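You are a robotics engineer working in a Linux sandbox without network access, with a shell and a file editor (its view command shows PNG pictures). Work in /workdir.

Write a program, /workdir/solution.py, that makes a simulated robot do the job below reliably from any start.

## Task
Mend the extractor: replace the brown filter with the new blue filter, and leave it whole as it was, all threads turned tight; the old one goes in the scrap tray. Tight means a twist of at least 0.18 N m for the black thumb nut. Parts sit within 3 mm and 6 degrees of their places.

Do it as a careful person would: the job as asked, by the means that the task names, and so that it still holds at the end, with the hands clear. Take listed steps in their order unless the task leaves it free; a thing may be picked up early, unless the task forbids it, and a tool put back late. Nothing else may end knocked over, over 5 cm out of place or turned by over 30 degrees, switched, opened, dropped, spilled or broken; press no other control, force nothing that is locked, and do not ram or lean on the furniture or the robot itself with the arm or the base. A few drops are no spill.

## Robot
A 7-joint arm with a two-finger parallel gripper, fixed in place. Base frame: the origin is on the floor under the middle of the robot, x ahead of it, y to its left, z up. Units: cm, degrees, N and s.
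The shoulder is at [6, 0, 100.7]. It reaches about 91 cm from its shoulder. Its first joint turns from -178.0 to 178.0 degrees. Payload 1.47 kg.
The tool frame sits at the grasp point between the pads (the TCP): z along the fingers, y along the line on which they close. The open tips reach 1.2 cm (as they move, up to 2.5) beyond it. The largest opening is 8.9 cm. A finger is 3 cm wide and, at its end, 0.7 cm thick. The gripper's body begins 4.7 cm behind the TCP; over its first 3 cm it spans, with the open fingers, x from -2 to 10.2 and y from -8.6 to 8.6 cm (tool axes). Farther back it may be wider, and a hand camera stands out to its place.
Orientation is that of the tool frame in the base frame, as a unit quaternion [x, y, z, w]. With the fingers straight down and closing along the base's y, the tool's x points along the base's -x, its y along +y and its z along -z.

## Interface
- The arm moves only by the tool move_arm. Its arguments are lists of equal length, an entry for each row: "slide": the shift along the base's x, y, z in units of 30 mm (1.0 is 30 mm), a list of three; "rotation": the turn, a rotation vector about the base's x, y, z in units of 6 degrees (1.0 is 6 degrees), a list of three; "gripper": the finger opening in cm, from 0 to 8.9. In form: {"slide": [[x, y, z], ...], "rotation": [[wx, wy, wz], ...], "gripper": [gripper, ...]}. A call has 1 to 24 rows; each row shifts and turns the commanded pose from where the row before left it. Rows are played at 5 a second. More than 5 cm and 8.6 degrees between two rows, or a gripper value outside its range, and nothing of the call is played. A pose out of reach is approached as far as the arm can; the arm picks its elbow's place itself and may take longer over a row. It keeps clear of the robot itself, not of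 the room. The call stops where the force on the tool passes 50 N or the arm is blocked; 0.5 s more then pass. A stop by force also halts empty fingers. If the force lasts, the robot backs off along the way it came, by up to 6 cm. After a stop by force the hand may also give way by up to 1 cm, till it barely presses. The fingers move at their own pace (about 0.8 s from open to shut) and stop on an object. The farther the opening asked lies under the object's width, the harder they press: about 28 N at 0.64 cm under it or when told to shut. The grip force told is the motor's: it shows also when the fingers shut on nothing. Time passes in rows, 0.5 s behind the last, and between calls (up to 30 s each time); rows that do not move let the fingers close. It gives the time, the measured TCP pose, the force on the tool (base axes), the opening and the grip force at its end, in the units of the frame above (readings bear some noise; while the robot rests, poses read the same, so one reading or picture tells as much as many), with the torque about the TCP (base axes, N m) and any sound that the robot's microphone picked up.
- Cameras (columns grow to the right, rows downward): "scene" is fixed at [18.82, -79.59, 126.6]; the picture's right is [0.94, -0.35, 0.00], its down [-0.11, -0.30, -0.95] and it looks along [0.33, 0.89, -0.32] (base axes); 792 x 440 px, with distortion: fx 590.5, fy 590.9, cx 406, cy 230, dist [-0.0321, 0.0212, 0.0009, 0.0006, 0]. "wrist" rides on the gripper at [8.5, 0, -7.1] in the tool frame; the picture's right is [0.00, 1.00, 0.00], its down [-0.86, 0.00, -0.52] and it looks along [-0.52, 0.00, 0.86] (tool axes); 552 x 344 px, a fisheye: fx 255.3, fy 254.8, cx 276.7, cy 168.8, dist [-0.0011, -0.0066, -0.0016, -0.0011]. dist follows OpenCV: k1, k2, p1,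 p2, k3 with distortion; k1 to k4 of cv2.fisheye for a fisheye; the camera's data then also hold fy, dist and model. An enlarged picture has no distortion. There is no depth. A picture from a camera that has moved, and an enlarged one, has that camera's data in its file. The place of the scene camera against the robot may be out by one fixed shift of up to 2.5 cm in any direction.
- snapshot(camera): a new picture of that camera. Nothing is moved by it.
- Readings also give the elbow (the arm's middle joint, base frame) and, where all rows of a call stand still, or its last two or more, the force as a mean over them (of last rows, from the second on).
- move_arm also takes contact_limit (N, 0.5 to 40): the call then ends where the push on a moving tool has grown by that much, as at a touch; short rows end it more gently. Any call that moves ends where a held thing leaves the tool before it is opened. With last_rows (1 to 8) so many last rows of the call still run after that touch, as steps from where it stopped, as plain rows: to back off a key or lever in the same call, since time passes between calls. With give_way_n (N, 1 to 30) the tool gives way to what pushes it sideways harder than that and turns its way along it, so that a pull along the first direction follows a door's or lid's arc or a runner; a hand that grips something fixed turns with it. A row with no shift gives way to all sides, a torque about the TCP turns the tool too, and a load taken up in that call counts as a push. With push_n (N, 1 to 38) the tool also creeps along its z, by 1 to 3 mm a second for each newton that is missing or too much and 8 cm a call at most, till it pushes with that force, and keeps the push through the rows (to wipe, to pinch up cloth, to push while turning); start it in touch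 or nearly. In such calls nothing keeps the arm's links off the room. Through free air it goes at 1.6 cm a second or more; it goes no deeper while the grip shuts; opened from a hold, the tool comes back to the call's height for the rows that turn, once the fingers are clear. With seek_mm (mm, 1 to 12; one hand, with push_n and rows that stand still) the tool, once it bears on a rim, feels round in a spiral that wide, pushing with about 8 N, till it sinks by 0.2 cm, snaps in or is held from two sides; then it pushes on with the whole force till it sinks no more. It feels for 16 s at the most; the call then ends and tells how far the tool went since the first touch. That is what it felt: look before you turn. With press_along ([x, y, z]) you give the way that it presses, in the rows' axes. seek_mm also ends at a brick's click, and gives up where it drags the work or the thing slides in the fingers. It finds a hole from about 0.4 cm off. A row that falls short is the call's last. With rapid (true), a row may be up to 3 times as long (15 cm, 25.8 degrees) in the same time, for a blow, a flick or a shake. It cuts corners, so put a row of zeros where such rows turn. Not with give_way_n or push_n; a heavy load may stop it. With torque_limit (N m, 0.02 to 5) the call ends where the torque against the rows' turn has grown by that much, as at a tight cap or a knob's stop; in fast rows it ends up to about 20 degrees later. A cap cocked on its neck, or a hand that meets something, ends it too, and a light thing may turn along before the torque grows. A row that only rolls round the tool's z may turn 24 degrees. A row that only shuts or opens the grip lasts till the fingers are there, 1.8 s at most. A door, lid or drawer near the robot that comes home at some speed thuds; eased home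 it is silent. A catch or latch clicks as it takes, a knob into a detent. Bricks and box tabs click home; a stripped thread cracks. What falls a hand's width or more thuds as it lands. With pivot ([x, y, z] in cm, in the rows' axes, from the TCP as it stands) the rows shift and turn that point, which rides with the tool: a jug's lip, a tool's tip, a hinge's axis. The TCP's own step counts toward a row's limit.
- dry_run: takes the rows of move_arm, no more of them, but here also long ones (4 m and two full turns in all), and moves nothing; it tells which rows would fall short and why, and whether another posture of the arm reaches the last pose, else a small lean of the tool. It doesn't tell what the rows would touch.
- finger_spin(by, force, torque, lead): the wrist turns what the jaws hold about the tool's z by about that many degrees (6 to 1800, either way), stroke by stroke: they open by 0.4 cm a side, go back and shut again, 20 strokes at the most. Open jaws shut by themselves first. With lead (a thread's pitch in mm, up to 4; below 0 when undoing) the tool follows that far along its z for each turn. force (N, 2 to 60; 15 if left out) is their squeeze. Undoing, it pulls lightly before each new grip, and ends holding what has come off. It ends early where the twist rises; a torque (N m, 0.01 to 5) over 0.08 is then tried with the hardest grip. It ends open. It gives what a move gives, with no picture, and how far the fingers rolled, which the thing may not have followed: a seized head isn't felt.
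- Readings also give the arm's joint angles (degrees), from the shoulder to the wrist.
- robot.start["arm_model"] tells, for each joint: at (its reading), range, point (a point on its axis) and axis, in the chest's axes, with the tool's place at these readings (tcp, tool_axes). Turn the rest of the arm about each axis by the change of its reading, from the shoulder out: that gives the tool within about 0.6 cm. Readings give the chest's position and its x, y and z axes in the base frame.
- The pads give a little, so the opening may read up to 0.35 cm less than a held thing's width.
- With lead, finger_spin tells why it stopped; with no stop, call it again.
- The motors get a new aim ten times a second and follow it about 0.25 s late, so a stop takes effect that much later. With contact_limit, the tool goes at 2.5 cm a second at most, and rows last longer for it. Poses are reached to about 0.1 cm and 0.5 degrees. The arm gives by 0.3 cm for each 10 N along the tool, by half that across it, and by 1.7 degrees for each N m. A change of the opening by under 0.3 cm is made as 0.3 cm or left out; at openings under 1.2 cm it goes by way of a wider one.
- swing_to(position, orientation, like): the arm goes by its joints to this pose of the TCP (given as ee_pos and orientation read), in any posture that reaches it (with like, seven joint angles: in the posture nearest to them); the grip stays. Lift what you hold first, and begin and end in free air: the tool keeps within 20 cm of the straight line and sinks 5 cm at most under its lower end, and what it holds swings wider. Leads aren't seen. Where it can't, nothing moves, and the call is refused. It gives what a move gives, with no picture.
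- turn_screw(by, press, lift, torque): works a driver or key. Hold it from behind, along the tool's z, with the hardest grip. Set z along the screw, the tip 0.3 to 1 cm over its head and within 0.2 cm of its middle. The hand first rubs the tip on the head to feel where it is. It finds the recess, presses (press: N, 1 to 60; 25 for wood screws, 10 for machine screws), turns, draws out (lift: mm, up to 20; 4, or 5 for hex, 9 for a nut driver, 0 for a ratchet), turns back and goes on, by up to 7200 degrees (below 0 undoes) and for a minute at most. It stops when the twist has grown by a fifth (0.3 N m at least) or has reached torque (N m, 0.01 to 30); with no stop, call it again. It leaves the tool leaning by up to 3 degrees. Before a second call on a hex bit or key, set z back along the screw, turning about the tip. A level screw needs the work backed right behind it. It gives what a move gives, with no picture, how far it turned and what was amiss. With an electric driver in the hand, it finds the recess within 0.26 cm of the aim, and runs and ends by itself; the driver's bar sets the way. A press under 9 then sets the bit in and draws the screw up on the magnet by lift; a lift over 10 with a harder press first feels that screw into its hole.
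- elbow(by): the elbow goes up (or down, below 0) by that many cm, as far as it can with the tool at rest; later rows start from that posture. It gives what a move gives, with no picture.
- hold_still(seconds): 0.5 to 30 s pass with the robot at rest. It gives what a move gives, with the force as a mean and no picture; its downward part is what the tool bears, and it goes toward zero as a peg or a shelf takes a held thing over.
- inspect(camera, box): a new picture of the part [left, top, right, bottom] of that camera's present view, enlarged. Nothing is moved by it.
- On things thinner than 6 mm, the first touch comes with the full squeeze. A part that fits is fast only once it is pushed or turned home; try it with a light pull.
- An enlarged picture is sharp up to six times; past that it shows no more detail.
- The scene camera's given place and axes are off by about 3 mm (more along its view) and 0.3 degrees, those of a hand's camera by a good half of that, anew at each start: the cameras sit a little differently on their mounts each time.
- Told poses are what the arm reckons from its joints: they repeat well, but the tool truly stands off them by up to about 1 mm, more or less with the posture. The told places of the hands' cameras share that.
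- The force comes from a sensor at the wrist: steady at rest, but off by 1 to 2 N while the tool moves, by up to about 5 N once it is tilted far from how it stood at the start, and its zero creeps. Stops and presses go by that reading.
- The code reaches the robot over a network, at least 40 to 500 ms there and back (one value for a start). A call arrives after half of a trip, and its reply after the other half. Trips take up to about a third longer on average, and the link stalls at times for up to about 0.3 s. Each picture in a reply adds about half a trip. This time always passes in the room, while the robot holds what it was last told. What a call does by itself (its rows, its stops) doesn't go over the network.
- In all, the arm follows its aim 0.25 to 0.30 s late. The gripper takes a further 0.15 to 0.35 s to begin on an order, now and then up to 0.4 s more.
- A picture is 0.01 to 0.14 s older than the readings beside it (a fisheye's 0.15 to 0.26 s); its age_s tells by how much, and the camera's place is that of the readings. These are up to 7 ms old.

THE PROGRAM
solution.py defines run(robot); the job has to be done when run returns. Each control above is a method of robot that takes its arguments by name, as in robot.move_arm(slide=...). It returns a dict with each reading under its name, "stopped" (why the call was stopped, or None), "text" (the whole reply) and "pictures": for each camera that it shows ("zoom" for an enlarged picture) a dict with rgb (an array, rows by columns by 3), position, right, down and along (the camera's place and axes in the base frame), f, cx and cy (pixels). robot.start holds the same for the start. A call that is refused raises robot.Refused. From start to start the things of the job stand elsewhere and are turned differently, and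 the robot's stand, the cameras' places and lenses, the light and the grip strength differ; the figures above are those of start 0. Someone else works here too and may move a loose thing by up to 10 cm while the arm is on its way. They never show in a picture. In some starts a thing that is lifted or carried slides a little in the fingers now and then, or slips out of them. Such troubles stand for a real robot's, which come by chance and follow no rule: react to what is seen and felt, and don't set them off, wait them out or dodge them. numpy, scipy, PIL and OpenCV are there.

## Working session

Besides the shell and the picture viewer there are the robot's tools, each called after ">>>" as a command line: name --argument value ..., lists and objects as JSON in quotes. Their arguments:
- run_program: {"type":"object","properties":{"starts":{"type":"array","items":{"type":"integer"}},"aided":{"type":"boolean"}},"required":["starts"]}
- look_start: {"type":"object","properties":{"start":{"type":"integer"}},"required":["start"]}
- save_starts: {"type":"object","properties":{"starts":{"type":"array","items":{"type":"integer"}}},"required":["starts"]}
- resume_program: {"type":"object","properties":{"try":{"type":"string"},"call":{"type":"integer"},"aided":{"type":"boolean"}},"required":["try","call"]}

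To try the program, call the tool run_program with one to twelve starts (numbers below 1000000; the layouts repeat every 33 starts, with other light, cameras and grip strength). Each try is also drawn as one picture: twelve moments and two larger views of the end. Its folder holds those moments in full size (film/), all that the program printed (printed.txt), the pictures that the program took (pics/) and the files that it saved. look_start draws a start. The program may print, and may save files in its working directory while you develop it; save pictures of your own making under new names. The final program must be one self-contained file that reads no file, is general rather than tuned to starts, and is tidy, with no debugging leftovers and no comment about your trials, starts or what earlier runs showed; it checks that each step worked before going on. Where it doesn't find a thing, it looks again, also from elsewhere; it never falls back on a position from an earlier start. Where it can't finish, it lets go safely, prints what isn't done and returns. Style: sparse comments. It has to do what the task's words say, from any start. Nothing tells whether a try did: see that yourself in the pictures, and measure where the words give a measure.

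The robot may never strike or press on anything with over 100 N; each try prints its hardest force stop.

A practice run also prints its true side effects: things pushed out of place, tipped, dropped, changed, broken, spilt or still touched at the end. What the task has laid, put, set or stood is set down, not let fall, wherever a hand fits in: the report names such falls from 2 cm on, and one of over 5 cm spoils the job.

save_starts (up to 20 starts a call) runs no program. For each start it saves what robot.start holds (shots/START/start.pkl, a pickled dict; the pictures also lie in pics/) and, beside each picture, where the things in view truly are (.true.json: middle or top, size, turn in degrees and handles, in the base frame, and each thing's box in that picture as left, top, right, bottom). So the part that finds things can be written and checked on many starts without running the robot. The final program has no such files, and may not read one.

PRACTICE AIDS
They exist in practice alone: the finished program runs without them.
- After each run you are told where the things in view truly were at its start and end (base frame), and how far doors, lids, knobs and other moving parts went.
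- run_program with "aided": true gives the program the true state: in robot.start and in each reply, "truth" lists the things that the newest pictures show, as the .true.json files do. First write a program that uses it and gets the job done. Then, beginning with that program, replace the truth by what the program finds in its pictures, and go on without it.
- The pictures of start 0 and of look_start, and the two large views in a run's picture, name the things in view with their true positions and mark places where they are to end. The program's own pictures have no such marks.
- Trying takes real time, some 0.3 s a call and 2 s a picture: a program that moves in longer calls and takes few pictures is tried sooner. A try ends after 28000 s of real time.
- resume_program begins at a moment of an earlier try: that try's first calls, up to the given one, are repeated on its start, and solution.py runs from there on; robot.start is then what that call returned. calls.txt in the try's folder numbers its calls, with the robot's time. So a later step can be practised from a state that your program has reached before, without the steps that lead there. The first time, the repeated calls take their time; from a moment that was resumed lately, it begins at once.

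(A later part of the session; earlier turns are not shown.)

```bash
cd /workdir && ls -la solution.py && wc -l solution.py && ls -d runs/028_start* && ls runs/028_start*40* && grep -n "truth\|open(\|pickle\|imwrite" solution.py | head
```

```text
-rw-r--r-- 1 agent agent 57596 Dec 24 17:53 solution.py
1283 solution.py
runs/028_start40
runs/028_start41
runs/028_start42
runs/028_start43
runs/028_start44
runs/028_start45
runs/028_start46
runs/028_start47
runs/028_start48
runs/028_start49
runs/028_start50
runs/028_start51
calls.txt
film
film.png
pics
printed.txt
solution.py
531:    def open(self, width):
899:        self.arm.open(opening)
950:        arm.open(opening)
983:        self.arm.open(2 * part.radius + 1.7)
1031:        arm.open(2 * part.radius + 1.5)
1221:        arm.open(2 * part.radius + 1.7)
1238:        self.arm.open(8.9)
1261:        arm.open(max(arm.grip, arm.width + 1.5))
```

View /workdir/runs/028_start40/film.png

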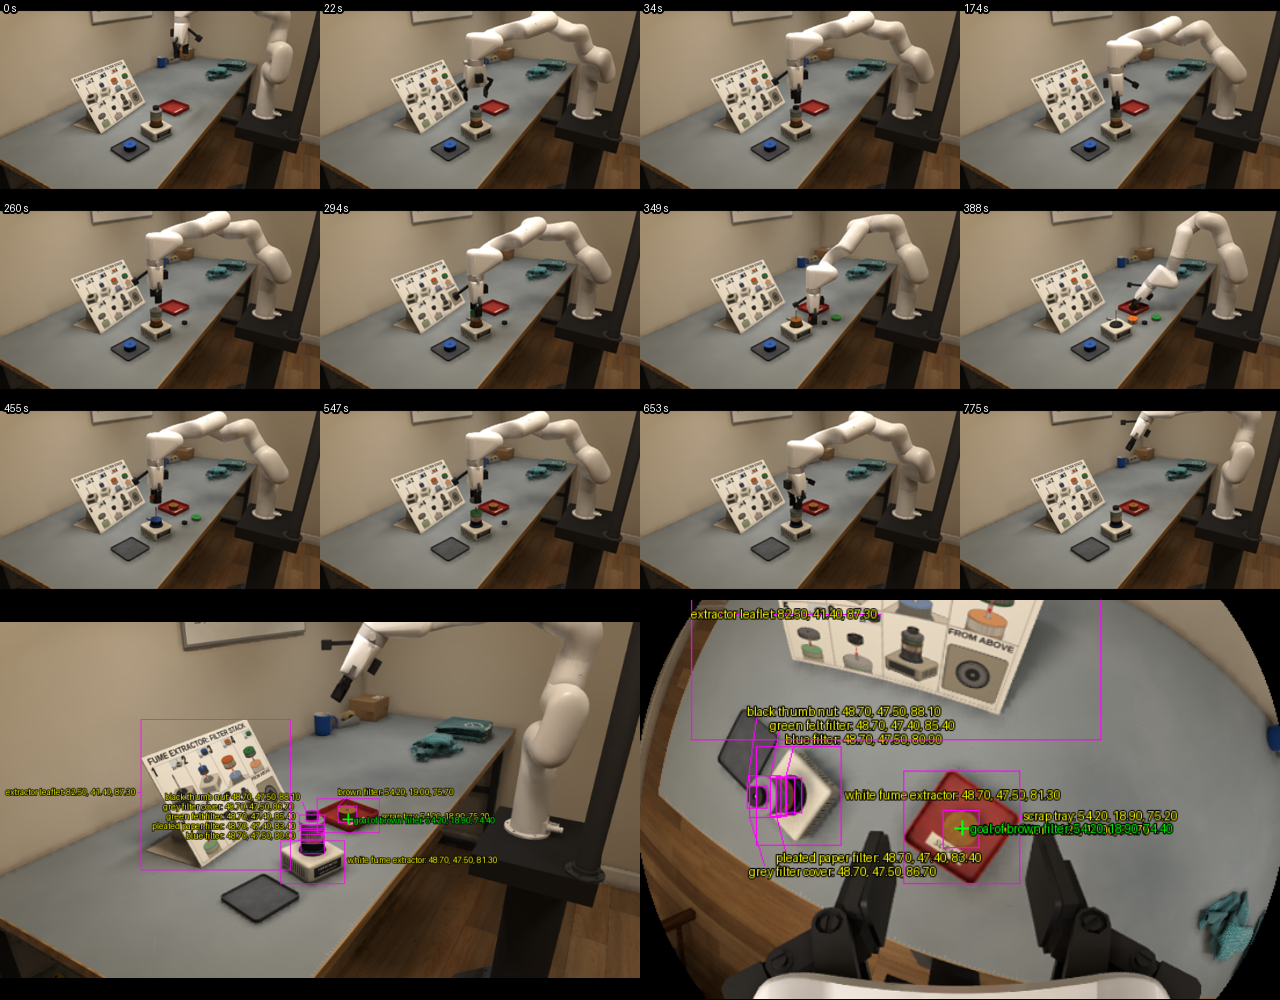

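```bash
cd /workdir && cmp solution.py runs/028_start40/solution.py && echo same; for d in runs/028_start*; do echo "== $d"; cat $d/printed.txt | tail -8; done
```

```text
same
== runs/028_start40
The blue filter is in, the nut is tight and the brown filter is in the scrap tray.
== runs/028_start41
The blue filter is in, the nut is tight and the brown filter is in the scrap tray.
== runs/028_start42
The blue filter is in, the nut is tight and the brown filter is in the scrap tray.
== runs/028_start43
The blue filter is in, the nut is tight and the brown filter is in the scrap tray.
== runs/028_start44
The blue filter is in, the nut is tight and the brown filter is in the scrap tray.
== runs/028_start45
The blue filter is in, the nut is tight and the brown filter is in the scrap tray.
== runs/028_start46
The blue filter is in, the nut is tight and the brown filter is in the scrap tray.
== runs/028_start47
The blue filter is in, the nut is tight and the brown filter is in the scrap tray.
== runs/028_start48
The blue filter is in, the nut is tight and the brown filter is in the scrap tray.
== runs/028_start49
The blue filter is in, the nut is tight and the brown filter is in the scrap tray.
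== runs/028_start50
The blue filter is in, the nut is tight and the brown filter is in the scrap tray.
== runs/028_start51
The blue filter is in, the nut is tight and the brown filter is in the scrap tray.
```

>>> run_program --starts '[52,53,54,55,56,57,58,59,60,61,62,63]'

```text
start 52: the program ran to its end; ended at 757 s after 237 calls; force stops 0; side effects: none; picture: runs/029_start52/film.png
truly, at the start (base frame, cm): white fume extractor middle [61.3, 31.5, 81.3], turned -116.0 degrees; blue filter middle [53.8, 56.9, 75.7], turned -107.0 degrees; pleated paper filter middle [61.3, 31.5, 83.4], turned -116.0 degrees; green felt filter middle [61.3, 31.5, 85.4], turned -116.0 degrees; grey filter cover middle [61.3, 31.5, 86.7], turned -116.0 degrees; black thumb nut middle [61.3, 31.5, 88.1], turned -116.0 degrees; brown filter middle [61.3, 31.5, 80.9], turned -116.0 degrees; scrap tray top [54.8, 5.6, 74.4], turned -96.0 degrees; scrap tray middle [54.8, 5.6, 75.2], turned -96.0 degrees
truly, at the end (base frame, cm): white fume extractor middle [61.3, 31.5, 81.3], turned -116.0 degrees; blue filter middle [61.3, 31.5, 80.9], turned -128.0 degrees; pleated paper filter middle [61.4, 31.5, 83.4], turned -116.0 degrees; green felt filter middle [61.4, 31.5, 85.4], turned -116.0 degrees; grey filter cover middle [61.4, 31.5, 86.7], turned -116.0 degrees; black thumb nut middle [61.3, 31.5, 88.1], turned -152.0 degrees; brown filter middle [54.8, 5.7, 75.7], turned -138.0 degrees; scrap tray top [54.8, 5.6, 74.4], turned -96.0 degrees; scrap tray middle [54.8, 5.6, 75.2], turned -96.0 degrees
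The blue filter is in, the nut is tight and the brown filter is in the scrap tray.

start 53: the program ran to its end; ended at 779 s after 247 calls; force stops 0; side effects: none; picture: runs/029_start53/film.png
truly, at the start (base frame, cm): white fume extractor middle [57.2, 21.0, 81.3], turned -156.0 degrees; blue filter middle [52.5, 51.9, 75.7], turned -110.0 degrees; pleated paper filter middle [57.2, 21.0, 83.4], turned -156.0 degrees; green felt filter middle [57.2, 21.0, 85.4], turned -156.0 degrees; grey filter cover middle [57.2, 21.0, 86.7], turned -156.0 degrees; black thumb nut middle [57.2, 21.0, 88.1], turned -156.0 degrees; brown filter middle [57.2, 21.0, 80.9], turned -156.0 degrees; scrap tray top [51.6, 3.7, 74.4], turned -87.0 degrees; scrap tray middle [51.6, 3.7, 75.2], turned -87.0 degrees
truly, at the end (base frame, cm): white fume extractor middle [57.2, 21.0, 81.3], turned -156.0 degrees; blue filter middle [57.3, 21.1, 80.9], turned -136.0 degrees; pleated paper filter middle [57.3, 21.0, 83.4], turned -157.0 degrees; green felt filter middle [57.2, 21.1, 85.4], turned -157.0 degrees; grey filter cover middle [57.2, 21.1, 86.7], turned -156.0 degrees; black thumb nut middle [57.2, 21.0, 88.1], turned -11.0 degrees; brown filter middle [51.6, 3.8, 75.7], turned -174.0 degrees; scrap tray top [51.6, 3.7, 74.4], turned -87.0 degrees; extractor leaflet middle [80.0, 16.8, 87.3], turned -88.0 degrees; scrap tray middle [51.6, 3.7, 75.2], turned -87.0 degrees
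The blue filter is in, the nut is tight and the brown filter is in the scrap tray.

start 54: the program ran to its end; ended at 803 s after 269 calls; force stops 0; side effects: none; picture: runs/029_start54/film.png
truly, at the start (base frame, cm): white fume extractor middle [61.3, 28.9, 81.3], turned -71.0 degrees; blue filter middle [58.9, 52.6, 75.7], turned -125.0 degrees; pleated paper filter middle [61.3, 28.9, 83.4], turned -71.0 degrees; green felt filter middle [61.3, 28.9, 85.4], turned -71.0 degrees; grey filter cover middle [61.3, 28.9, 86.7], turned -71.0 degrees; black thumb nut middle [61.3, 28.9, 88.1], turned -71.0 degrees; brown filter middle [61.3, 28.9, 80.9], turned -71.0 degrees; scrap tray top [60.6, 3.5, 74.4], turned -110.0 degrees; scrap tray middle [60.6, 3.5, 75.2], turned -110.0 degrees
truly, at the end (base frame, cm): white fume extractor middle [61.3, 28.9, 81.3], turned -71.0 degrees; blue filter middle [61.3, 28.8, 80.9], turned -142.0 degrees; pleated paper filter middle [61.3, 28.8, 83.4], turned -74.0 degrees; green felt filter middle [61.3, 28.9, 85.4], turned -72.0 degrees; grey filter cover middle [61.3, 28.8, 86.7], turned 112.0 degrees; black thumb nut middle [61.3, 28.9, 88.1], turned -114.0 degrees; brown filter middle [60.6, 3.5, 75.7], turned -96.0 degrees; scrap tray top [60.6, 3.5, 74.4], turned -110.0 degrees; scrap tray middle [60.6, 3.5, 75.2], turned -110.0 degrees; extractor leaflet middle [88.1, 20.3, 87.3], turned -89.0 degrees
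The blue filter is in, the nut is tight and the brown filter is in the scrap tray.

start 55: the program ran to its end; ended at 783 s after 250 calls; force stops 0; side effects: none; picture: runs/029_start55/film.png
truly, at the start (base frame, cm): white fume extractor middle [65.0, 29.2, 81.3], turned -66.0 degrees; blue filter middle [57.8, 56.8, 75.7], turned -99.0 degrees; pleated paper filter middle [65.0, 29.2, 83.4], turned -66.0 degrees; green felt filter middle [65.0, 29.2, 85.4], turned -66.0 degrees; grey filter cover middle [65.0, 29.2, 86.7], turned -66.0 degrees; black thumb nut middle [65.0, 29.2, 88.1], turned -66.0 degrees; brown filter middle [65.0, 29.2, 80.9], turned -66.0 degrees; scrap tray top [53.5, 3.4, 74.4], turned -70.0 degrees; scrap tray middle [53.5, 3.4, 75.2], turned -70.0 degrees
truly, at the end (base frame, cm): white fume extractor middle [65.0, 29.2, 81.3], turned -66.0 degrees; blue filter middle [65.0, 29.2, 80.9], turned -120.0 degrees; pleated paper filter middle [65.0, 29.3, 83.4], turned -66.0 degrees; green felt filter middle [65.0, 29.3, 85.4], turned -57.0 degrees; grey filter cover middle [65.0, 29.3, 86.7], turned -66.0 degrees; black thumb nut middle [65.0, 29.2, 88.1], turned -113.0 degrees; brown filter middle [53.6, 3.5, 75.7], turned -93.0 degrees; scrap tray top [53.5, 3.4, 74.4], turned -70.0 degrees; scrap tray middle [53.5, 3.4, 75.2], turned -70.0 degrees
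The blue filter is in, the nut is tight and the brown filter is in the scrap tray.

start 56: the program ran to its end; ended at 863 s after 273 calls; force stops 0; side effects: none; picture: runs/029_start56/film.png
truly, at the start (base frame, cm): white fume extractor middle [57.7, 35.6, 81.3], turned -157.0 degrees; blue filter middle [63.5, 56.5, 75.7], turned -96.0 degrees; pleated paper filter middle [57.7, 35.6, 83.4], turned -157.0 degrees; green felt filter middle [57.7, 35.6, 85.4], turned -157.0 degrees; grey filter cover middle [57.7, 35.6, 86.7], turned -157.0 degrees; black thumb nut middle [57.7, 35.6, 88.1], turned -157.0 degrees; brown filter middle [57.7, 35.6, 80.9], turned -157.0 degrees; scrap tray top [58.0, 9.6, 74.4], turned -97.0 degrees
truly, at the end (base frame, cm): white fume extractor middle [57.7, 35.6, 81.3], turned -157.0 degrees; blue filter middle [57.8, 35.6, 80.9], turned -106.0 degrees; pleated paper filter middle [57.8, 35.7, 83.4], turned -157.0 degrees; green felt filter middle [57.7, 35.6, 85.4], turned -157.0 degrees; grey filter cover middle [57.8, 35.6, 86.7], turned -84.0 degrees; black thumb nut middle [57.7, 35.6, 88.1], turned 160.0 degrees; brown filter middle [58.1, 9.7, 75.7], turned 179.0 degrees; scrap tray top [58.0, 9.6, 74.4], turned -97.0 degrees; scrap tray middle [58.0, 9.6, 75.2], turned -97.0 degrees
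The blue filter is in, the nut is tight and the brown filter is in the scrap tray.

start 57: the program ran to its end; ended at 744 s after 242 calls; force stops 0; side effects: none; picture: runs/029_start57/film.png
truly, at the start (base frame, cm): white fume extractor middle [59.6, 29.6, 81.3], turned -120.0 degrees; blue filter middle [53.9, 60.3, 75.7], turned -82.0 degrees; pleated paper filter middle [59.6, 29.6, 83.4], turned -120.0 degrees; green felt filter middle [59.6, 29.6, 85.4], turned -120.0 degrees; grey filter cover middle [59.6, 29.6, 86.7], turned -120.0 degrees; black thumb nut middle [59.6, 29.6, 88.1], turned -120.0 degrees; brown filter middle [59.6, 29.6, 80.9], turned -120.0 degrees; scrap tray top [59.5, 10.3, 74.4], turned -105.0 degrees; scrap tray middle [59.5, 10.3, 75.2], turned -105.0 degrees
truly, at the end (base frame, cm): white fume extractor middle [59.6, 29.6, 81.3], turned -120.0 degrees; blue filter middle [59.6, 29.6, 80.9], turned -106.0 degrees; pleated paper filter middle [59.6, 29.6, 83.4], turned -119.0 degrees; green felt filter middle [59.6, 29.7, 85.4], turned -119.0 degrees; grey filter cover middle [59.6, 29.6, 86.7], turned -119.0 degrees; black thumb nut middle [59.6, 29.6, 88.1], turned -154.0 degrees; brown filter middle [59.6, 10.4, 75.7], turned -138.0 degrees; scrap tray top [59.5, 10.3, 74.4], turned -105.0 degrees; scrap tray middle [59.5, 10.3, 75.2], turned -105.0 degrees
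The blue filter is in, the nut is tight and the brown filter is in the scrap tray.

start 58: the program ran to its end; ended at 746 s after 239 calls; force stops 0; side effects: none; picture: runs/029_start58/film.png
truly, at the start (base frame, cm): white fume extractor middle [52.6, 23.2, 81.3], turned -132.0 degrees; blue filter middle [60.0, 53.7, 75.7], turned -99.0 degrees; pleated paper filter middle [52.6, 23.2, 83.4], turned -132.0 degrees; green felt filter middle [52.6, 23.2, 85.4], turned -132.0 degrees; grey filter cover middle [52.6, 23.2, 86.7], turned -132.0 degrees; black thumb nut middle [52.6, 23.2, 88.1], turned -132.0 degrees; brown filter middle [52.6, 23.2, 80.9], turned -132.0 degrees; scrap tray top [62.8, 1.6, 74.4], turned -80.0 degrees
truly, at the end (base frame, cm): white fume extractor middle [52.6, 23.2, 81.3], turned -132.0 degrees; blue filter middle [52.6, 23.2, 80.9], turned -128.0 degrees; pleated paper filter middle [52.6, 23.2, 83.4], turned -132.0 degrees; green felt filter middle [52.6, 23.2, 85.4], turned -132.0 degrees; grey filter cover middle [52.6, 23.2, 86.7], turned -132.0 degrees; black thumb nut middle [52.6, 23.2, 88.1], turned -176.0 degrees; brown filter middle [63.0, 1.9, 75.7], turned -146.0 degrees; scrap tray top [62.8, 1.6, 74.4], turned -80.0 degrees; scrap tray middle [62.8, 1.6, 75.2], turned -80.0 degrees
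The blue filter is in, the nut is tight and the brown filter is in the scrap tray.

start 59: the program ran to its end; ended at 836 s after 243 calls; force stops 0; side effects: none; picture: runs/029_start59/film.png
truly, at the start (base frame, cm): white fume extractor middle [41.2, 25.3, 81.3], turned -83.0 degrees; blue filter middle [49.3, 57.6, 75.7], turned -59.0 degrees; pleated paper filter middle [41.2, 25.3, 83.4], turned -83.0 degrees; green felt filter middle [41.2, 25.3, 85.4], turned -83.0 degrees; grey filter cover middle [41.2, 25.3, 86.7], turned -83.0 degrees; black thumb nut middle [41.2, 25.3, 88.1], turned -83.0 degrees; brown filter middle [41.2, 25.3, 80.9], turned -83.0 degrees; scrap tray top [50.4, 7.2, 74.4], turned -87.0 degrees
truly, at the end (base frame, cm): white fume extractor middle [41.2, 25.2, 81.3], turned -83.0 degrees; blue filter middle [41.2, 25.2, 80.9], turned -127.0 degrees; pleated paper filter middle [41.1, 25.2, 83.4], turned -84.0 degrees; green felt filter middle [41.2, 25.3, 85.4], turned -83.0 degrees; grey filter cover middle [41.2, 25.3, 86.7], turned -83.0 degrees; black thumb nut middle [41.2, 25.2, 88.1], turned -120.0 degrees; brown filter middle [50.6, 7.3, 75.7], turned -79.0 degrees; scrap tray top [50.4, 7.2, 74.4], turned -87.0 degrees; extractor leaflet middle [77.5, 24.5, 87.3], turned -86.0 degrees; scrap tray middle [50.4, 7.2, 75.2], turned -87.0 degrees
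The blue filter is in, the nut is tight and the brown filter is in the scrap tray.

start 60: the program ran to its end; ended at 827 s after 247 calls; force stops 0; side effects: none; picture: runs/029_start60/film.png
truly, at the start (base frame, cm): white fume extractor middle [63.0, 36.9, 81.3], turned -89.0 degrees; blue filter middle [59.7, 62.5, 75.7], turned -74.0 degrees; pleated paper filter middle [63.0, 36.9, 83.4], turned -89.0 degrees; green felt filter middle [63.0, 36.9, 85.4], turned -89.0 degrees; grey filter cover middle [63.0, 36.9, 86.7], turned -89.0 degrees; black thumb nut middle [63.0, 36.9, 88.1], turned -89.0 degrees; brown filter middle [63.0, 36.9, 80.9], turned -89.0 degrees; scrap tray top [54.8, 9.6, 74.4], turned -62.0 degrees; scrap tray middle [54.8, 9.6, 75.2], turned -62.0 degrees
truly, at the end (base frame, cm): white fume extractor middle [63.0, 36.9, 81.3], turned -89.0 degrees; blue filter middle [63.0, 36.9, 80.9], turned -91.0 degrees; pleated paper filter middle [63.1, 37.0, 83.4], turned -123.0 degrees; green felt filter middle [63.1, 37.0, 85.4], turned -91.0 degrees; grey filter cover middle [63.1, 37.0, 86.7], turned -91.0 degrees; black thumb nut middle [63.0, 36.9, 88.1], turned -137.0 degrees; brown filter middle [54.8, 9.7, 75.7], turned -112.0 degrees; scrap tray top [54.8, 9.6, 74.4], turned -62.0 degrees; scrap tray middle [54.8, 9.6, 75.2], turned -62.0 degrees
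The blue filter is in, the nut is tight and the brown filter is in the scrap tray.

start 61: the program ran to its end; ended at 758 s after 244 calls; force stops 0; side effects: none; picture: runs/029_start61/film.png
truly, at the start (base frame, cm): white fume extractor middle [49.4, 28.5, 81.3], turned -144.0 degrees; blue filter middle [54.0, 62.2, 75.7], turned -94.0 degrees; pleated paper filter middle [49.4, 28.5, 83.4], turned -144.0 degrees; green felt filter middle [49.4, 28.5, 85.4], turned -144.0 degrees; grey filter cover middle [49.4, 28.5, 86.7], turned -144.0 degrees; black thumb nut middle [49.4, 28.5, 88.1], turned -144.0 degrees; brown filter middle [49.4, 28.5, 80.9], turned -144.0 degrees; scrap tray top [53.8, 4.3, 74.4], turned -101.0 degrees; scrap tray middle [53.8, 4.3, 75.2], turned -101.0 degrees
truly, at the end (base frame, cm): white fume extractor middle [49.4, 28.5, 81.3], turned -144.0 degrees; blue filter middle [49.4, 28.6, 80.9], turned -123.0 degrees; pleated paper filter middle [49.4, 28.5, 83.4], turned -144.0 degrees; green felt filter middle [49.3, 28.6, 85.4], turned -143.0 degrees; grey filter cover middle [49.3, 28.5, 86.7], turned -143.0 degrees; black thumb nut middle [49.4, 28.5, 88.1], turned 176.0 degrees; brown filter middle [53.9, 4.3, 75.7], turned -162.0 degrees; scrap tray top [53.8, 4.3, 74.4], turned -101.0 degrees; scrap tray middle [53.8, 4.3, 75.2], turned -101.0 degrees; extractor leaflet middle [83.1, 22.9, 87.3], turned -73.0 degrees
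The blue filter is in, the nut is tight and the brown filter is in the scrap tray.

start 62: the program ran to its end; ended at 756 s after 243 calls; force stops 0; side effects: none; picture: runs/029_start62/film.png
truly, at the start (base frame, cm): white fume extractor middle [70.6, 26.2, 81.3], turned -126.0 degrees; blue filter middle [63.6, 62.6, 75.7], turned -96.0 degrees; pleated paper filter middle [70.6, 26.2, 83.4], turned -126.0 degrees; green felt filter middle [70.6, 26.2, 85.4], turned -126.0 degrees; grey filter cover middle [70.6, 26.2, 86.7], turned -126.0 degrees; black thumb nut middle [70.6, 26.2, 88.1], turned -126.0 degrees; brown filter middle [70.6, 26.2, 80.9], turned -126.0 degrees; scrap tray top [63.2, 7.8, 74.4], turned -92.0 degrees
truly, at the end (base frame, cm): white fume extractor middle [70.6, 26.2, 81.3], turned -126.0 degrees; blue filter middle [70.6, 26.3, 80.9], turned -122.0 degrees; pleated paper filter middle [70.6, 26.2, 83.4], turned -126.0 degrees; green felt filter middle [70.6, 26.2, 85.4], turned -126.0 degrees; grey filter cover middle [70.6, 26.3, 86.7], turned -125.0 degrees; black thumb nut middle [70.6, 26.2, 88.1], turned -159.0 degrees; brown filter middle [63.2, 7.8, 75.7], turned -140.0 degrees; scrap tray top [63.2, 7.8, 74.4], turned -92.0 degrees; scrap tray middle [63.2, 7.8, 75.2], turned -92.0 degrees
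The blue filter is in, the nut is tight and the brown filter is in the scrap tray.

start 63: the program ran to its end; ended at 752 s after 237 calls; force stops 0; side effects: none; picture: runs/029_start63/film.png
truly, at the start (base frame, cm): white fume extractor middle [42.7, 47.1, 81.3], turned -61.0 degrees; blue filter middle [49.8, 65.0, 75.7], turned -111.0 degrees; pleated paper filter middle [42.7, 47.1, 83.4], turned -61.0 degrees; green felt filter middle [42.7, 47.1, 85.4], turned -61.0 degrees; grey filter cover middle [42.7, 47.1, 86.7], turned -61.0 degrees; black thumb nut middle [42.7, 47.1, 88.1], turned -61.0 degrees; brown filter middle [42.7, 47.1, 80.9], turned -61.0 degrees; scrap tray top [48.0, 13.4, 74.4], turned -103.0 degrees
truly, at the end (base frame, cm): white fume extractor middle [42.8, 47.1, 81.3], turned -60.0 degrees; blue filter middle [42.7, 47.1, 80.9], turned -96.0 degrees; pleated paper filter middle [42.8, 47.1, 83.4], turned -61.0 degrees; green felt filter middle [42.8, 47.0, 85.4], turned -61.0 degrees; grey filter cover middle [42.8, 47.1, 86.7], turned -61.0 degrees; black thumb nut middle [42.8, 47.1, 88.1], turned -96.0 degrees; brown filter middle [48.1, 13.4, 75.7], turned -125.0 degrees; scrap tray top [48.0, 13.4, 74.4], turned -103.0 degrees; extractor leaflet middle [77.7, 30.7, 87.3], turned -108.0 degrees; scrap tray middle [48.0, 13.4, 75.2], turned -103.0 degrees
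The blue filter is in, the nut is tight and the brown filter is in the scrap tray.
```

```bash
cd /workdir && for s in 54 56 60 55; do echo "== $s"; cat runs/029_start$s/printed.txt; head -5 runs/029_start$s/calls.txt; done; sed -n 860,1283p solution.py
```

```text
== 54
The blue filter is in, the nut is tight and the brown filter is in the scrap tray.
1 3.6 s swing_to
2 4.6 s move_arm
3 4.6 s snapshot
4 7.5 s move_arm
5 7.6 s snapshot
== 56
The blue filter is in, the nut is tight and the brown filter is in the scrap tray.
1 3.5 s swing_to
2 4.7 s move_arm
3 4.9 s snapshot
4 7.8 s move_arm
5 8.1 s snapshot
== 60
The blue filter is in, the nut is tight and the brown filter is in the scrap tray.
1 3.8 s swing_to
2 5.1 s move_arm
3 5.3 s snapshot
4 8.5 s move_arm
5 8.8 s snapshot
== 55
The blue filter is in, the nut is tight and the brown filter is in the scrap tray.
1 3.8 s swing_to
2 4.9 s move_arm
3 5.0 s snapshot
4 7.8 s move_arm
5 7.9 s snapshot
        x, _, z = self.hold.axis
        tilt = np.degrees(np.arctan2(x, -z))
        pose = hand(yaw, tilt if abs(tilt - self.tilt) > 2 else self.tilt)
        return pose, pose.apply(self.hold.point)

    # ---- taking

    def tilts(self, part):
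        """Only a leaning hand reaches down past the rod to the lowest filter."""
        if part in (BROWN, BLUE):
            return 36, 40, 45, 50, 55, 60
        return (0,) if part is NUT else (0, 5, 10, 15)

    def reach_for(self, part, foot, yaw, tilt):
        """Lowers the open fingers round the part; tells whether they got there."""
        arm = self.arm
        place = foot + grasp_offset(part, yaw, tilt)
        arm.align(at(place, arm.place[2]), hand(yaw, tilt))
        if arm.feel(place, contact_limit=3.5):
            if arm.place[2] - place[2] > part.rim - part.bite - 1.0:
                arm.move(arm.place + 4 * UP)
                return False
            arm.move(arm.place + 0.15 * UP)
        return True

    def seize(self, part, foot, tilt, give=0.35):
        arm = self.arm
        arm.close(2 * part.radius - 0.08, give)
        point = arm.pose.inv().apply(foot - arm.place) * [1, 0, 1]
        self.held, self.tilt, self.hold = part, tilt, Fit(point, arm.pose.inv().apply(UP), 1.0)

    def hover(self, part, tilts, shunned=()):
        """Brings the open fingers over a loose part; tells the yaw and the tilt."""
        foot, opening = self.loose[part], 2 * part.radius + 1.7

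        def places(yaw, tilt):
            return [foot + grasp_offset(part, yaw, tilt), self.overhead(foot, hand(yaw, tilt))]

        yaw, tilt = self.best_hand(foot, tilts, places, opening, [part], shunned)
        self.arm.open(opening)
        self.travel(foot + grasp_offset(part, yaw, tilt) + (part.height + 2.5) * UP, hand(yaw, tilt))
        return yaw, tilt

    def pick_up(self, part):
        arm = self.arm
        shunned = []
        for _ in range(8):
            foot = self.loose[part]
            yaw, tilt = self.hover(part, self.tilts(part), shunned)
            view = arm.look(foot + part.height * UP, part.radius + 2.5)
            fit = self.spot(view, part, foot, 2, 0.45 if part is NUT else 0.6)
            upturned = part in self.strayed and part in UPTURNED and self.spot(view, UPTURNED[part], foot, 2)
            if upturned and (fit is None or upturned.support > fit.support - 0.06):
                self.loose[part] = upturned.point
                self.turn_over(part, shunned)
            elif fit is None:
                self.search(part)
            elif apart(fit.point, foot) > 1.5:
                self.loose[part] = fit.point
            elif self.reach_for(part, fit.point, yaw, tilt):
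                self.seize(part, fit.point, tilt)
                arm.move(arm.place + 4 * UP, step=1.5)
                self.gauge()
                return
            else:
                shunned.append(yaw)
        raise Trouble(f"the fingers did not get round the {part.name}")

    def turn_over(self, part, shunned):
        """Takes a part with the hand leaning back, and tips it forward past the vertical."""
        yaw, tilt = self.hover(part, [-38], shunned)
        if self.reach_for(part, self.loose[part], yaw, tilt):
            self.seize(part, self.loose[part], tilt)
            self.tip_down(part, 68)
        else:
            shunned.append(yaw)

    def lay_flat(self, part, near):
        """Takes a part that leans or stands on edge across its width, and lays it down in the open."""
        arm = self.arm
        floor = at(near, self.bench + BODY_TOP * (apart(near, self.rod) < BODY_HALF + 1))
        self.travel(at(near, self.bench + 26), hand(azimuth(near), 30))
        lumps = find_lumps(arm.look(floor, 9), part, Grid(near, 8, 0.1), floor[2] + part.height, shade=0.72)
        lump = next((lump for lump in lumps if not self.taken(lump[0], part)), None)
        if lump is None:
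            return False
        middle, narrow, turn = lump
        place, opening = at(middle, floor[2] + 3), 2 * part.radius + 2.2
        yaw, _ = self.best_hand(place, [0], lambda *_: [place], opening, [part], [turn + 90],
                                turn + np.arange(0, 360, 90 if narrow < 1.85 * part.radius else 15))
        arm.open(opening)
        self.travel(place + 7 * UP, hand(yaw))
        if arm.feel(place, contact_limit=3.5):
            arm.move(arm.place + 0.7 * UP)
        self.seize(part, arm.place - grasp_offset(part, yaw, 0), 0, give=2 * part.radius - 1)
        self.tip_down(part, 60 if narrow < 1.7 * part.radius else 0)
        return True

    def tip_down(self, part, tilt):
        """Lowers the held part onto a free spot with the hand leaning by tilt, and lets it settle."""
        arm = self.arm
        arm.move(arm.place + 4 * UP, step=1.5)
        spot = self.free_spot(part)
        # Leaning sideways keeps the wrist off the bench and well bent.
        yaw, _ = self.best_hand(spot, [tilt], lambda *_: [spot + 2.2 * UP], 2 * part.radius + 1.5, [part],
                                [azimuth(spot)])
        self.travel(self.overhead(spot, hand(yaw)), hand(yaw))
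        self.travel(spot + 8 * UP, hand(yaw, tilt))
        arm.feel(spot + UP, step=0.3, contact_limit=3)
        self.let_go()
        arm.move(arm.place + 6 * UP, step=1.5)
        self.loose[part] = spot

    def rod_hand(self, part, tilts):
        def places(yaw, tilt):
            high = self.overhead(self.rod, hand(yaw, tilt))
            return [self.level(part) + grasp_offset(part, yaw, tilt), high, high + self.standoff(yaw, tilt)]

        return self.best_hand(self.rod, tilts, places, 2 * part.radius + 1.7, ["rod", part])

    def reach_onto_rod(self, part):
        """Brings the open fingers round the top part of the stack; tells its place and the tilt."""
        yaw, tilt = self.rod_hand(part, self.tilts(part))
        self.arm.open(2 * part.radius + 1.7)
        fit = self.on_rod(self.measure_rod(yaw, tilt), part)
        if fit is None:
            raise Trouble(f"the {part.name} is not on the rod")
        foot = self.level(part) if self.sits(fit, part) else at(self.rod, fit.point[2])
        if not self.reach_for(part, foot, yaw, tilt):
            raise Trouble(f"the fingers did not get round the {part.name}")
        return foot, tilt

    def underside(self):
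        return self.arm.place + self.arm.pose.apply(self.hold.point)

    def take_off(self, part):
        arm = self.arm
        foot, tilt = self.reach_onto_rod(part)
        if part is NUT:
            self.unscrew()
            foot = arm.place - grasp_offset(part, 0, 0)
        self.seize(part, foot, tilt)
        self.lift_clear()

    def lift_clear(self):
        arm = self.arm
        for _ in range(4):
            arm.feel(arm.place + max(self.bench + ROD_TOP + 0.9 - self.underside()[2], 0) * UP, contact_limit=10)
            if self.held is NUT:
                arm.unroll()
            self.gauge()
            if self.underside()[2] > self.bench + ROD_TOP + 0.4:
                self.stack = [part for part in self.stack if part is not self.held]
                self.unseated = False
                return
        raise Trouble(f"the {self.held.name} did not come off the rod")

    def unscrew(self):
        self.tight = False
        for _ in range(6):
            stopped = self.arm.spin(-1800)
            if "come off" in stopped:
                return
            if stopped:
                break
        raise Trouble("the nut did not come off its thread")

    # ---- putting

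    def let_go(self):
        arm, part = self.arm, self.held
        arm.open(2 * part.radius + 1.5)
        self.held = None

    def set_down(self, point):
        """Stands the held part at the point; tells whether nothing was in the way."""
        arm, part = self.arm, self.held
        yaw, _ = self.best_hand(point, [self.tilt], lambda *way: [point + grasp_offset(part, *way)],
                                2 * part.radius + 1.5, [part])
        pose, offset = self.carry_pose(yaw)
        self.travel(point - offset + 4 * UP, pose)
        self.gauge()
        pose, offset = self.carry_pose(yaw)
        place = point - offset
        if not arm.feel(place + 0.8 * UP, pose, contact_limit=4):
            arm.feel(place - 0.8 * UP, step=0.2, contact_limit=3)
        if arm.place[2] > place[2] + 0.7:
            arm.move(arm.place + 4 * UP)
            return False
        self.loose[part] = arm.place + offset
        self.let_go()
        arm.move(arm.place + (part.height + 2.5) * UP, step=1.5)
        return True

    def free_spot(self, part):
        grid = self.map
        room = grid.step * distance_transform_edt(self.bare)
        room = np.minimum(room, grid.away(self.rod) - 1.42 * BODY_HALF - 1)
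        room = np.minimum(room, grid.away(self.tray) - 0.71 * TRAY_SIDE)
        for other, place in self.loose.items():
            if other is not part:
                room = np.minimum(room, grid.away(place) - other.radius)
        reach, way = grid.away(SHOULDER), grid.away(self.rod) + 0.1
        # What slips on the way tends to roll on, so the way had better not lead to the front edge.
        edgeward = np.maximum(self.rod[0] - grid.x, 0) / way
        cost = (0.25 * way + 5 * edgeward ** 2 + np.maximum(9 - room, 0) ** 2 / 2
                + np.maximum(abs(reach - 51) - 14, 0) ** 2 + 0.5 * maximum_filter(self.tall, 49))
        cell = np.unravel_index(np.where(room > part.radius + 1.5, cost, np.inf).argmin(), cost.shape)
        if room[cell] <= part.radius + 1.5:
            raise Trouble("there is no free place on the bench")
        return at(grid.point(cell), self.bench)

    def park(self, part):
        for _ in range(4):
            spot = self.free_spot(part)
            if self.set_down(spot):
                return
            self.bare &= self.map.away(spot) > 4
        raise Trouble(f"the {part.name} could not be set down")

    def find_scrap_tray(self):
        for view, middle in self.wide_views(self.tray):
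            tray = find_tray(view, Grid(middle, 36, 0.3), self.bench)
            if tray is not None:
                self.tray = tray
                return
        raise Trouble("the scrap tray was not found")

    def scrap(self, part):
        if not self.set_down(at(self.tray, self.bench + TRAY_FLOOR)):
            raise Trouble(f"the {part.name} could not be set down in the tray")
        self.check_scrapped()

    def check_scrapped(self):
        self.find_scrap_tray()
        middle = at(self.tray, self.bench + TRAY_FLOOR)
        fit = self.spot(self.arm.look(middle, 9), BROWN, middle, 6)
        if fit is None or apart(fit.point, middle) > 5:
            raise Trouble("the brown filter is not in the scrap tray")
        self.loose[BROWN], self.scrapped = fit.point, True

    def over_rod(self, part):
        """Brings the held part level and in line, just above the rod."""
        yaw, tilt = self.rod_hand(part, [self.tilt])
        self.measure_rod(yaw, tilt)
        if not self.gauge():
            raise Trouble(f"the {part.name} is not seen well in the fingers")
        pose, offset = self.carry_pose(yaw)
        lean = np.degrees((pose * hand(yaw, tilt).inv()).magnitude())
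        if lean > 8 or (part is NUT and (lean > 4 or apart(offset, (0, 0)) > 0.35)):
            raise Trouble(f"the {part.name} has slid in the fingers")
        place = self.rod + (ROD_TOP + 0.5) * UP - offset
        self.arm.move(at(place, max(self.arm.place[2], place[2] + 0.3)), pose)
        self.arm.align(place, pose)
        return yaw, place

    def thread(self, part):
        """Slides the held part down the rod onto the stack."""
        arm = self.arm
        yaw, start = self.over_rod(part)
        depth = self.bench + ROD_TOP + 0.5 - self.level(part)[2]

        def gone():
            return start[2] - arm.place[2]

        arm.feel(start - min(1.6, depth) * UP, step=0.2, contact_limit=3)
        if gone() < 1.0:
            arm.press(6, seek_mm=5)
        if gone() < 1.0:
            raise Trouble(f"the {part.name} did not go onto the rod")
        self.stack.append(part)
        del self.loose[part]
        if gone() < depth - 0.7:
            arm.feel(at(arm.place, start[2] - depth + 0.5), contact_limit=5)
        for force in (6, 6, 8, 10):
            if gone() < depth - 0.7:
                arm.press(force, rows=12, give_way_n=2)
        if gone() < depth - 0.7:
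            raise Trouble(f"the {part.name} stuck on the rod")
        if gone() < depth - 0.1 and not arm.feel(at(arm.place, start[2] - depth - 0.8), step=0.2, contact_limit=4):
            raise Trouble(f"the {part.name} found no seat")
        self.let_go()
        self.rise()
        if not self.sits(self.on_rod(self.measure_rod(yaw, self.tilt), part), part):
            raise Trouble(f"the {part.name} does not sit on the stack")

    def start_nut(self, part):
        """Sets the held nut on the rod's end and runs it down."""
        arm = self.arm
        _, start = self.over_rod(part)
        arm.feel(start - 1.2 * UP, step=0.15, contact_limit=3)
        if arm.place[2] > start[2] - 0.85:
            arm.press(4, seek_mm=3)
        self.stack.append(part)
        del self.loose[part]
        self.held = None
        self.run_down()

    def run_down(self):
        arm = self.arm
        for _ in range(4):
            stopped = arm.spin(1800, torque=TWIST)
            if stopped:
                break
        if "torque asked" in stopped:
            self.tight = "torque asked" in arm.spin(45, torque=TWIST)
        self.rise()
        arm.unroll()
        if not self.sits(self.on_rod(self.measure_rod(azimuth(self.rod), 0), NUT), NUT):
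            self.tight = False
            raise Trouble("the nut does not sit on the cover")
        if not self.tight:
            raise Trouble("the nut did not get tight")

    # ---- the steps

    def shift(self, part, put):
        self.part = part
        if part is BROWN:
            self.find_scrap_tray()
        if part in self.stack:
            self.take_off(part)
        else:
            self.pick_up(part)
        put(part)

    def advance(self):
        """Does whatever comes next, going by what is on the rod."""
        count = len(self.stack)
        if self.part is None:
            self.survey()
            self.calibrate()
            self.part = NUT
        elif self.unseated or self.stack != MENDED[:count]:
            self.shift(self.stack[-1], self.scrap if self.stack[-1] is BROWN else self.park)
        elif not self.scrapped:
            self.shift(BROWN, self.scrap)
        elif count < len(MENDED):
            self.shift(MENDED[count], self.start_nut if MENDED[count] is NUT else self.thread)
        elif not self.tight:
            self.part = NUT
            self.reach_onto_rod(NUT)
            self.run_down()
        else:
            self.part, self.scrapped = BROWN, False
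            self.check_scrapped()
            self.done = True

    def recover(self):
        """Frees the hand and finds out where the part in question is."""
        arm, part = self.arm, self.part
        if part is None:
            return
        if self.held and arm.held_width:
            if apart(self.underside(), self.rod) < SEAT_RADIUS:
                self.lift_clear()
            self.park(part)
            return
        if self.held or part not in self.loose:
            self.loose[part] = at(arm.place, self.bench)
        self.held = None
        arm.open(2 * part.radius + 1.7)
        self.rise()
        arm.unroll()
        if part in self.stack or apart(arm.place, self.rod) < 12:
            self.stack = [other for other in self.stack if other is not part]
            fit = self.on_rod(self.measure_rod(*self.rod_hand(part, [20, 10, 30])), part)
            self.unseated = fit is not None and not self.sits(fit, part)
            if fit is not None:
                self.stack.append(part)
                del self.loose[part]
                return
        self.search(part)
        if self.loose[part][2] > self.bench + BODY_TOP - 1:
            self.pick_up(part)
            self.park(part)

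    def mend(self):
        self.arm.open(8.9)
        self.arm.swing(self.perch(55), hand(55, 30))
        setbacks = 0
        step = self.advance
        while not self.done:
            try:
                step()
                step = self.advance
            except FAULTS:
                setbacks += 1
                if setbacks > SETBACKS:
                    raise
                step = self.recover

    def withdraw(self):
        """Lets go only once the held part bears on something, and gets the hand clear."""
        arm = self.arm
        if self.held and arm.held_width:
            try:
                self.recover()
            except FAULTS:
                arm.held_width = None
                arm.feel(at(arm.place, self.bench), contact_limit=4)
        arm.open(max(arm.grip, arm.width + 1.5))
        self.rise()
        arm.feel(self.perch(azimuth(arm.place)), step=3.0)

    def left_to_do(self):
        left = [f"put the {part.name} in its place on the rod" for k, part in enumerate(MENDED)
                if self.stack[:k + 1] != MENDED[:k + 1] or (self.unseated and part is self.stack[-1])]
        if not self.scrapped:
            left.insert(0, "put the brown filter in the scrap tray")
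        return left if self.tight else left + ["tighten the nut"]


def run(robot):
    job = Job(robot)
    try:
        job.mend()
        print("The blue filter is in, the nut is tight and the brown filter is in the scrap tray.")
    except FAULTS as trouble:
        print(f"Stopped, because {trouble}. Not done: {'; '.join(job.left_to_do())}.")
    try:
        job.withdraw()
    except Trouble as trouble:
        print(f"The hand may not be clear: {trouble}.")
```

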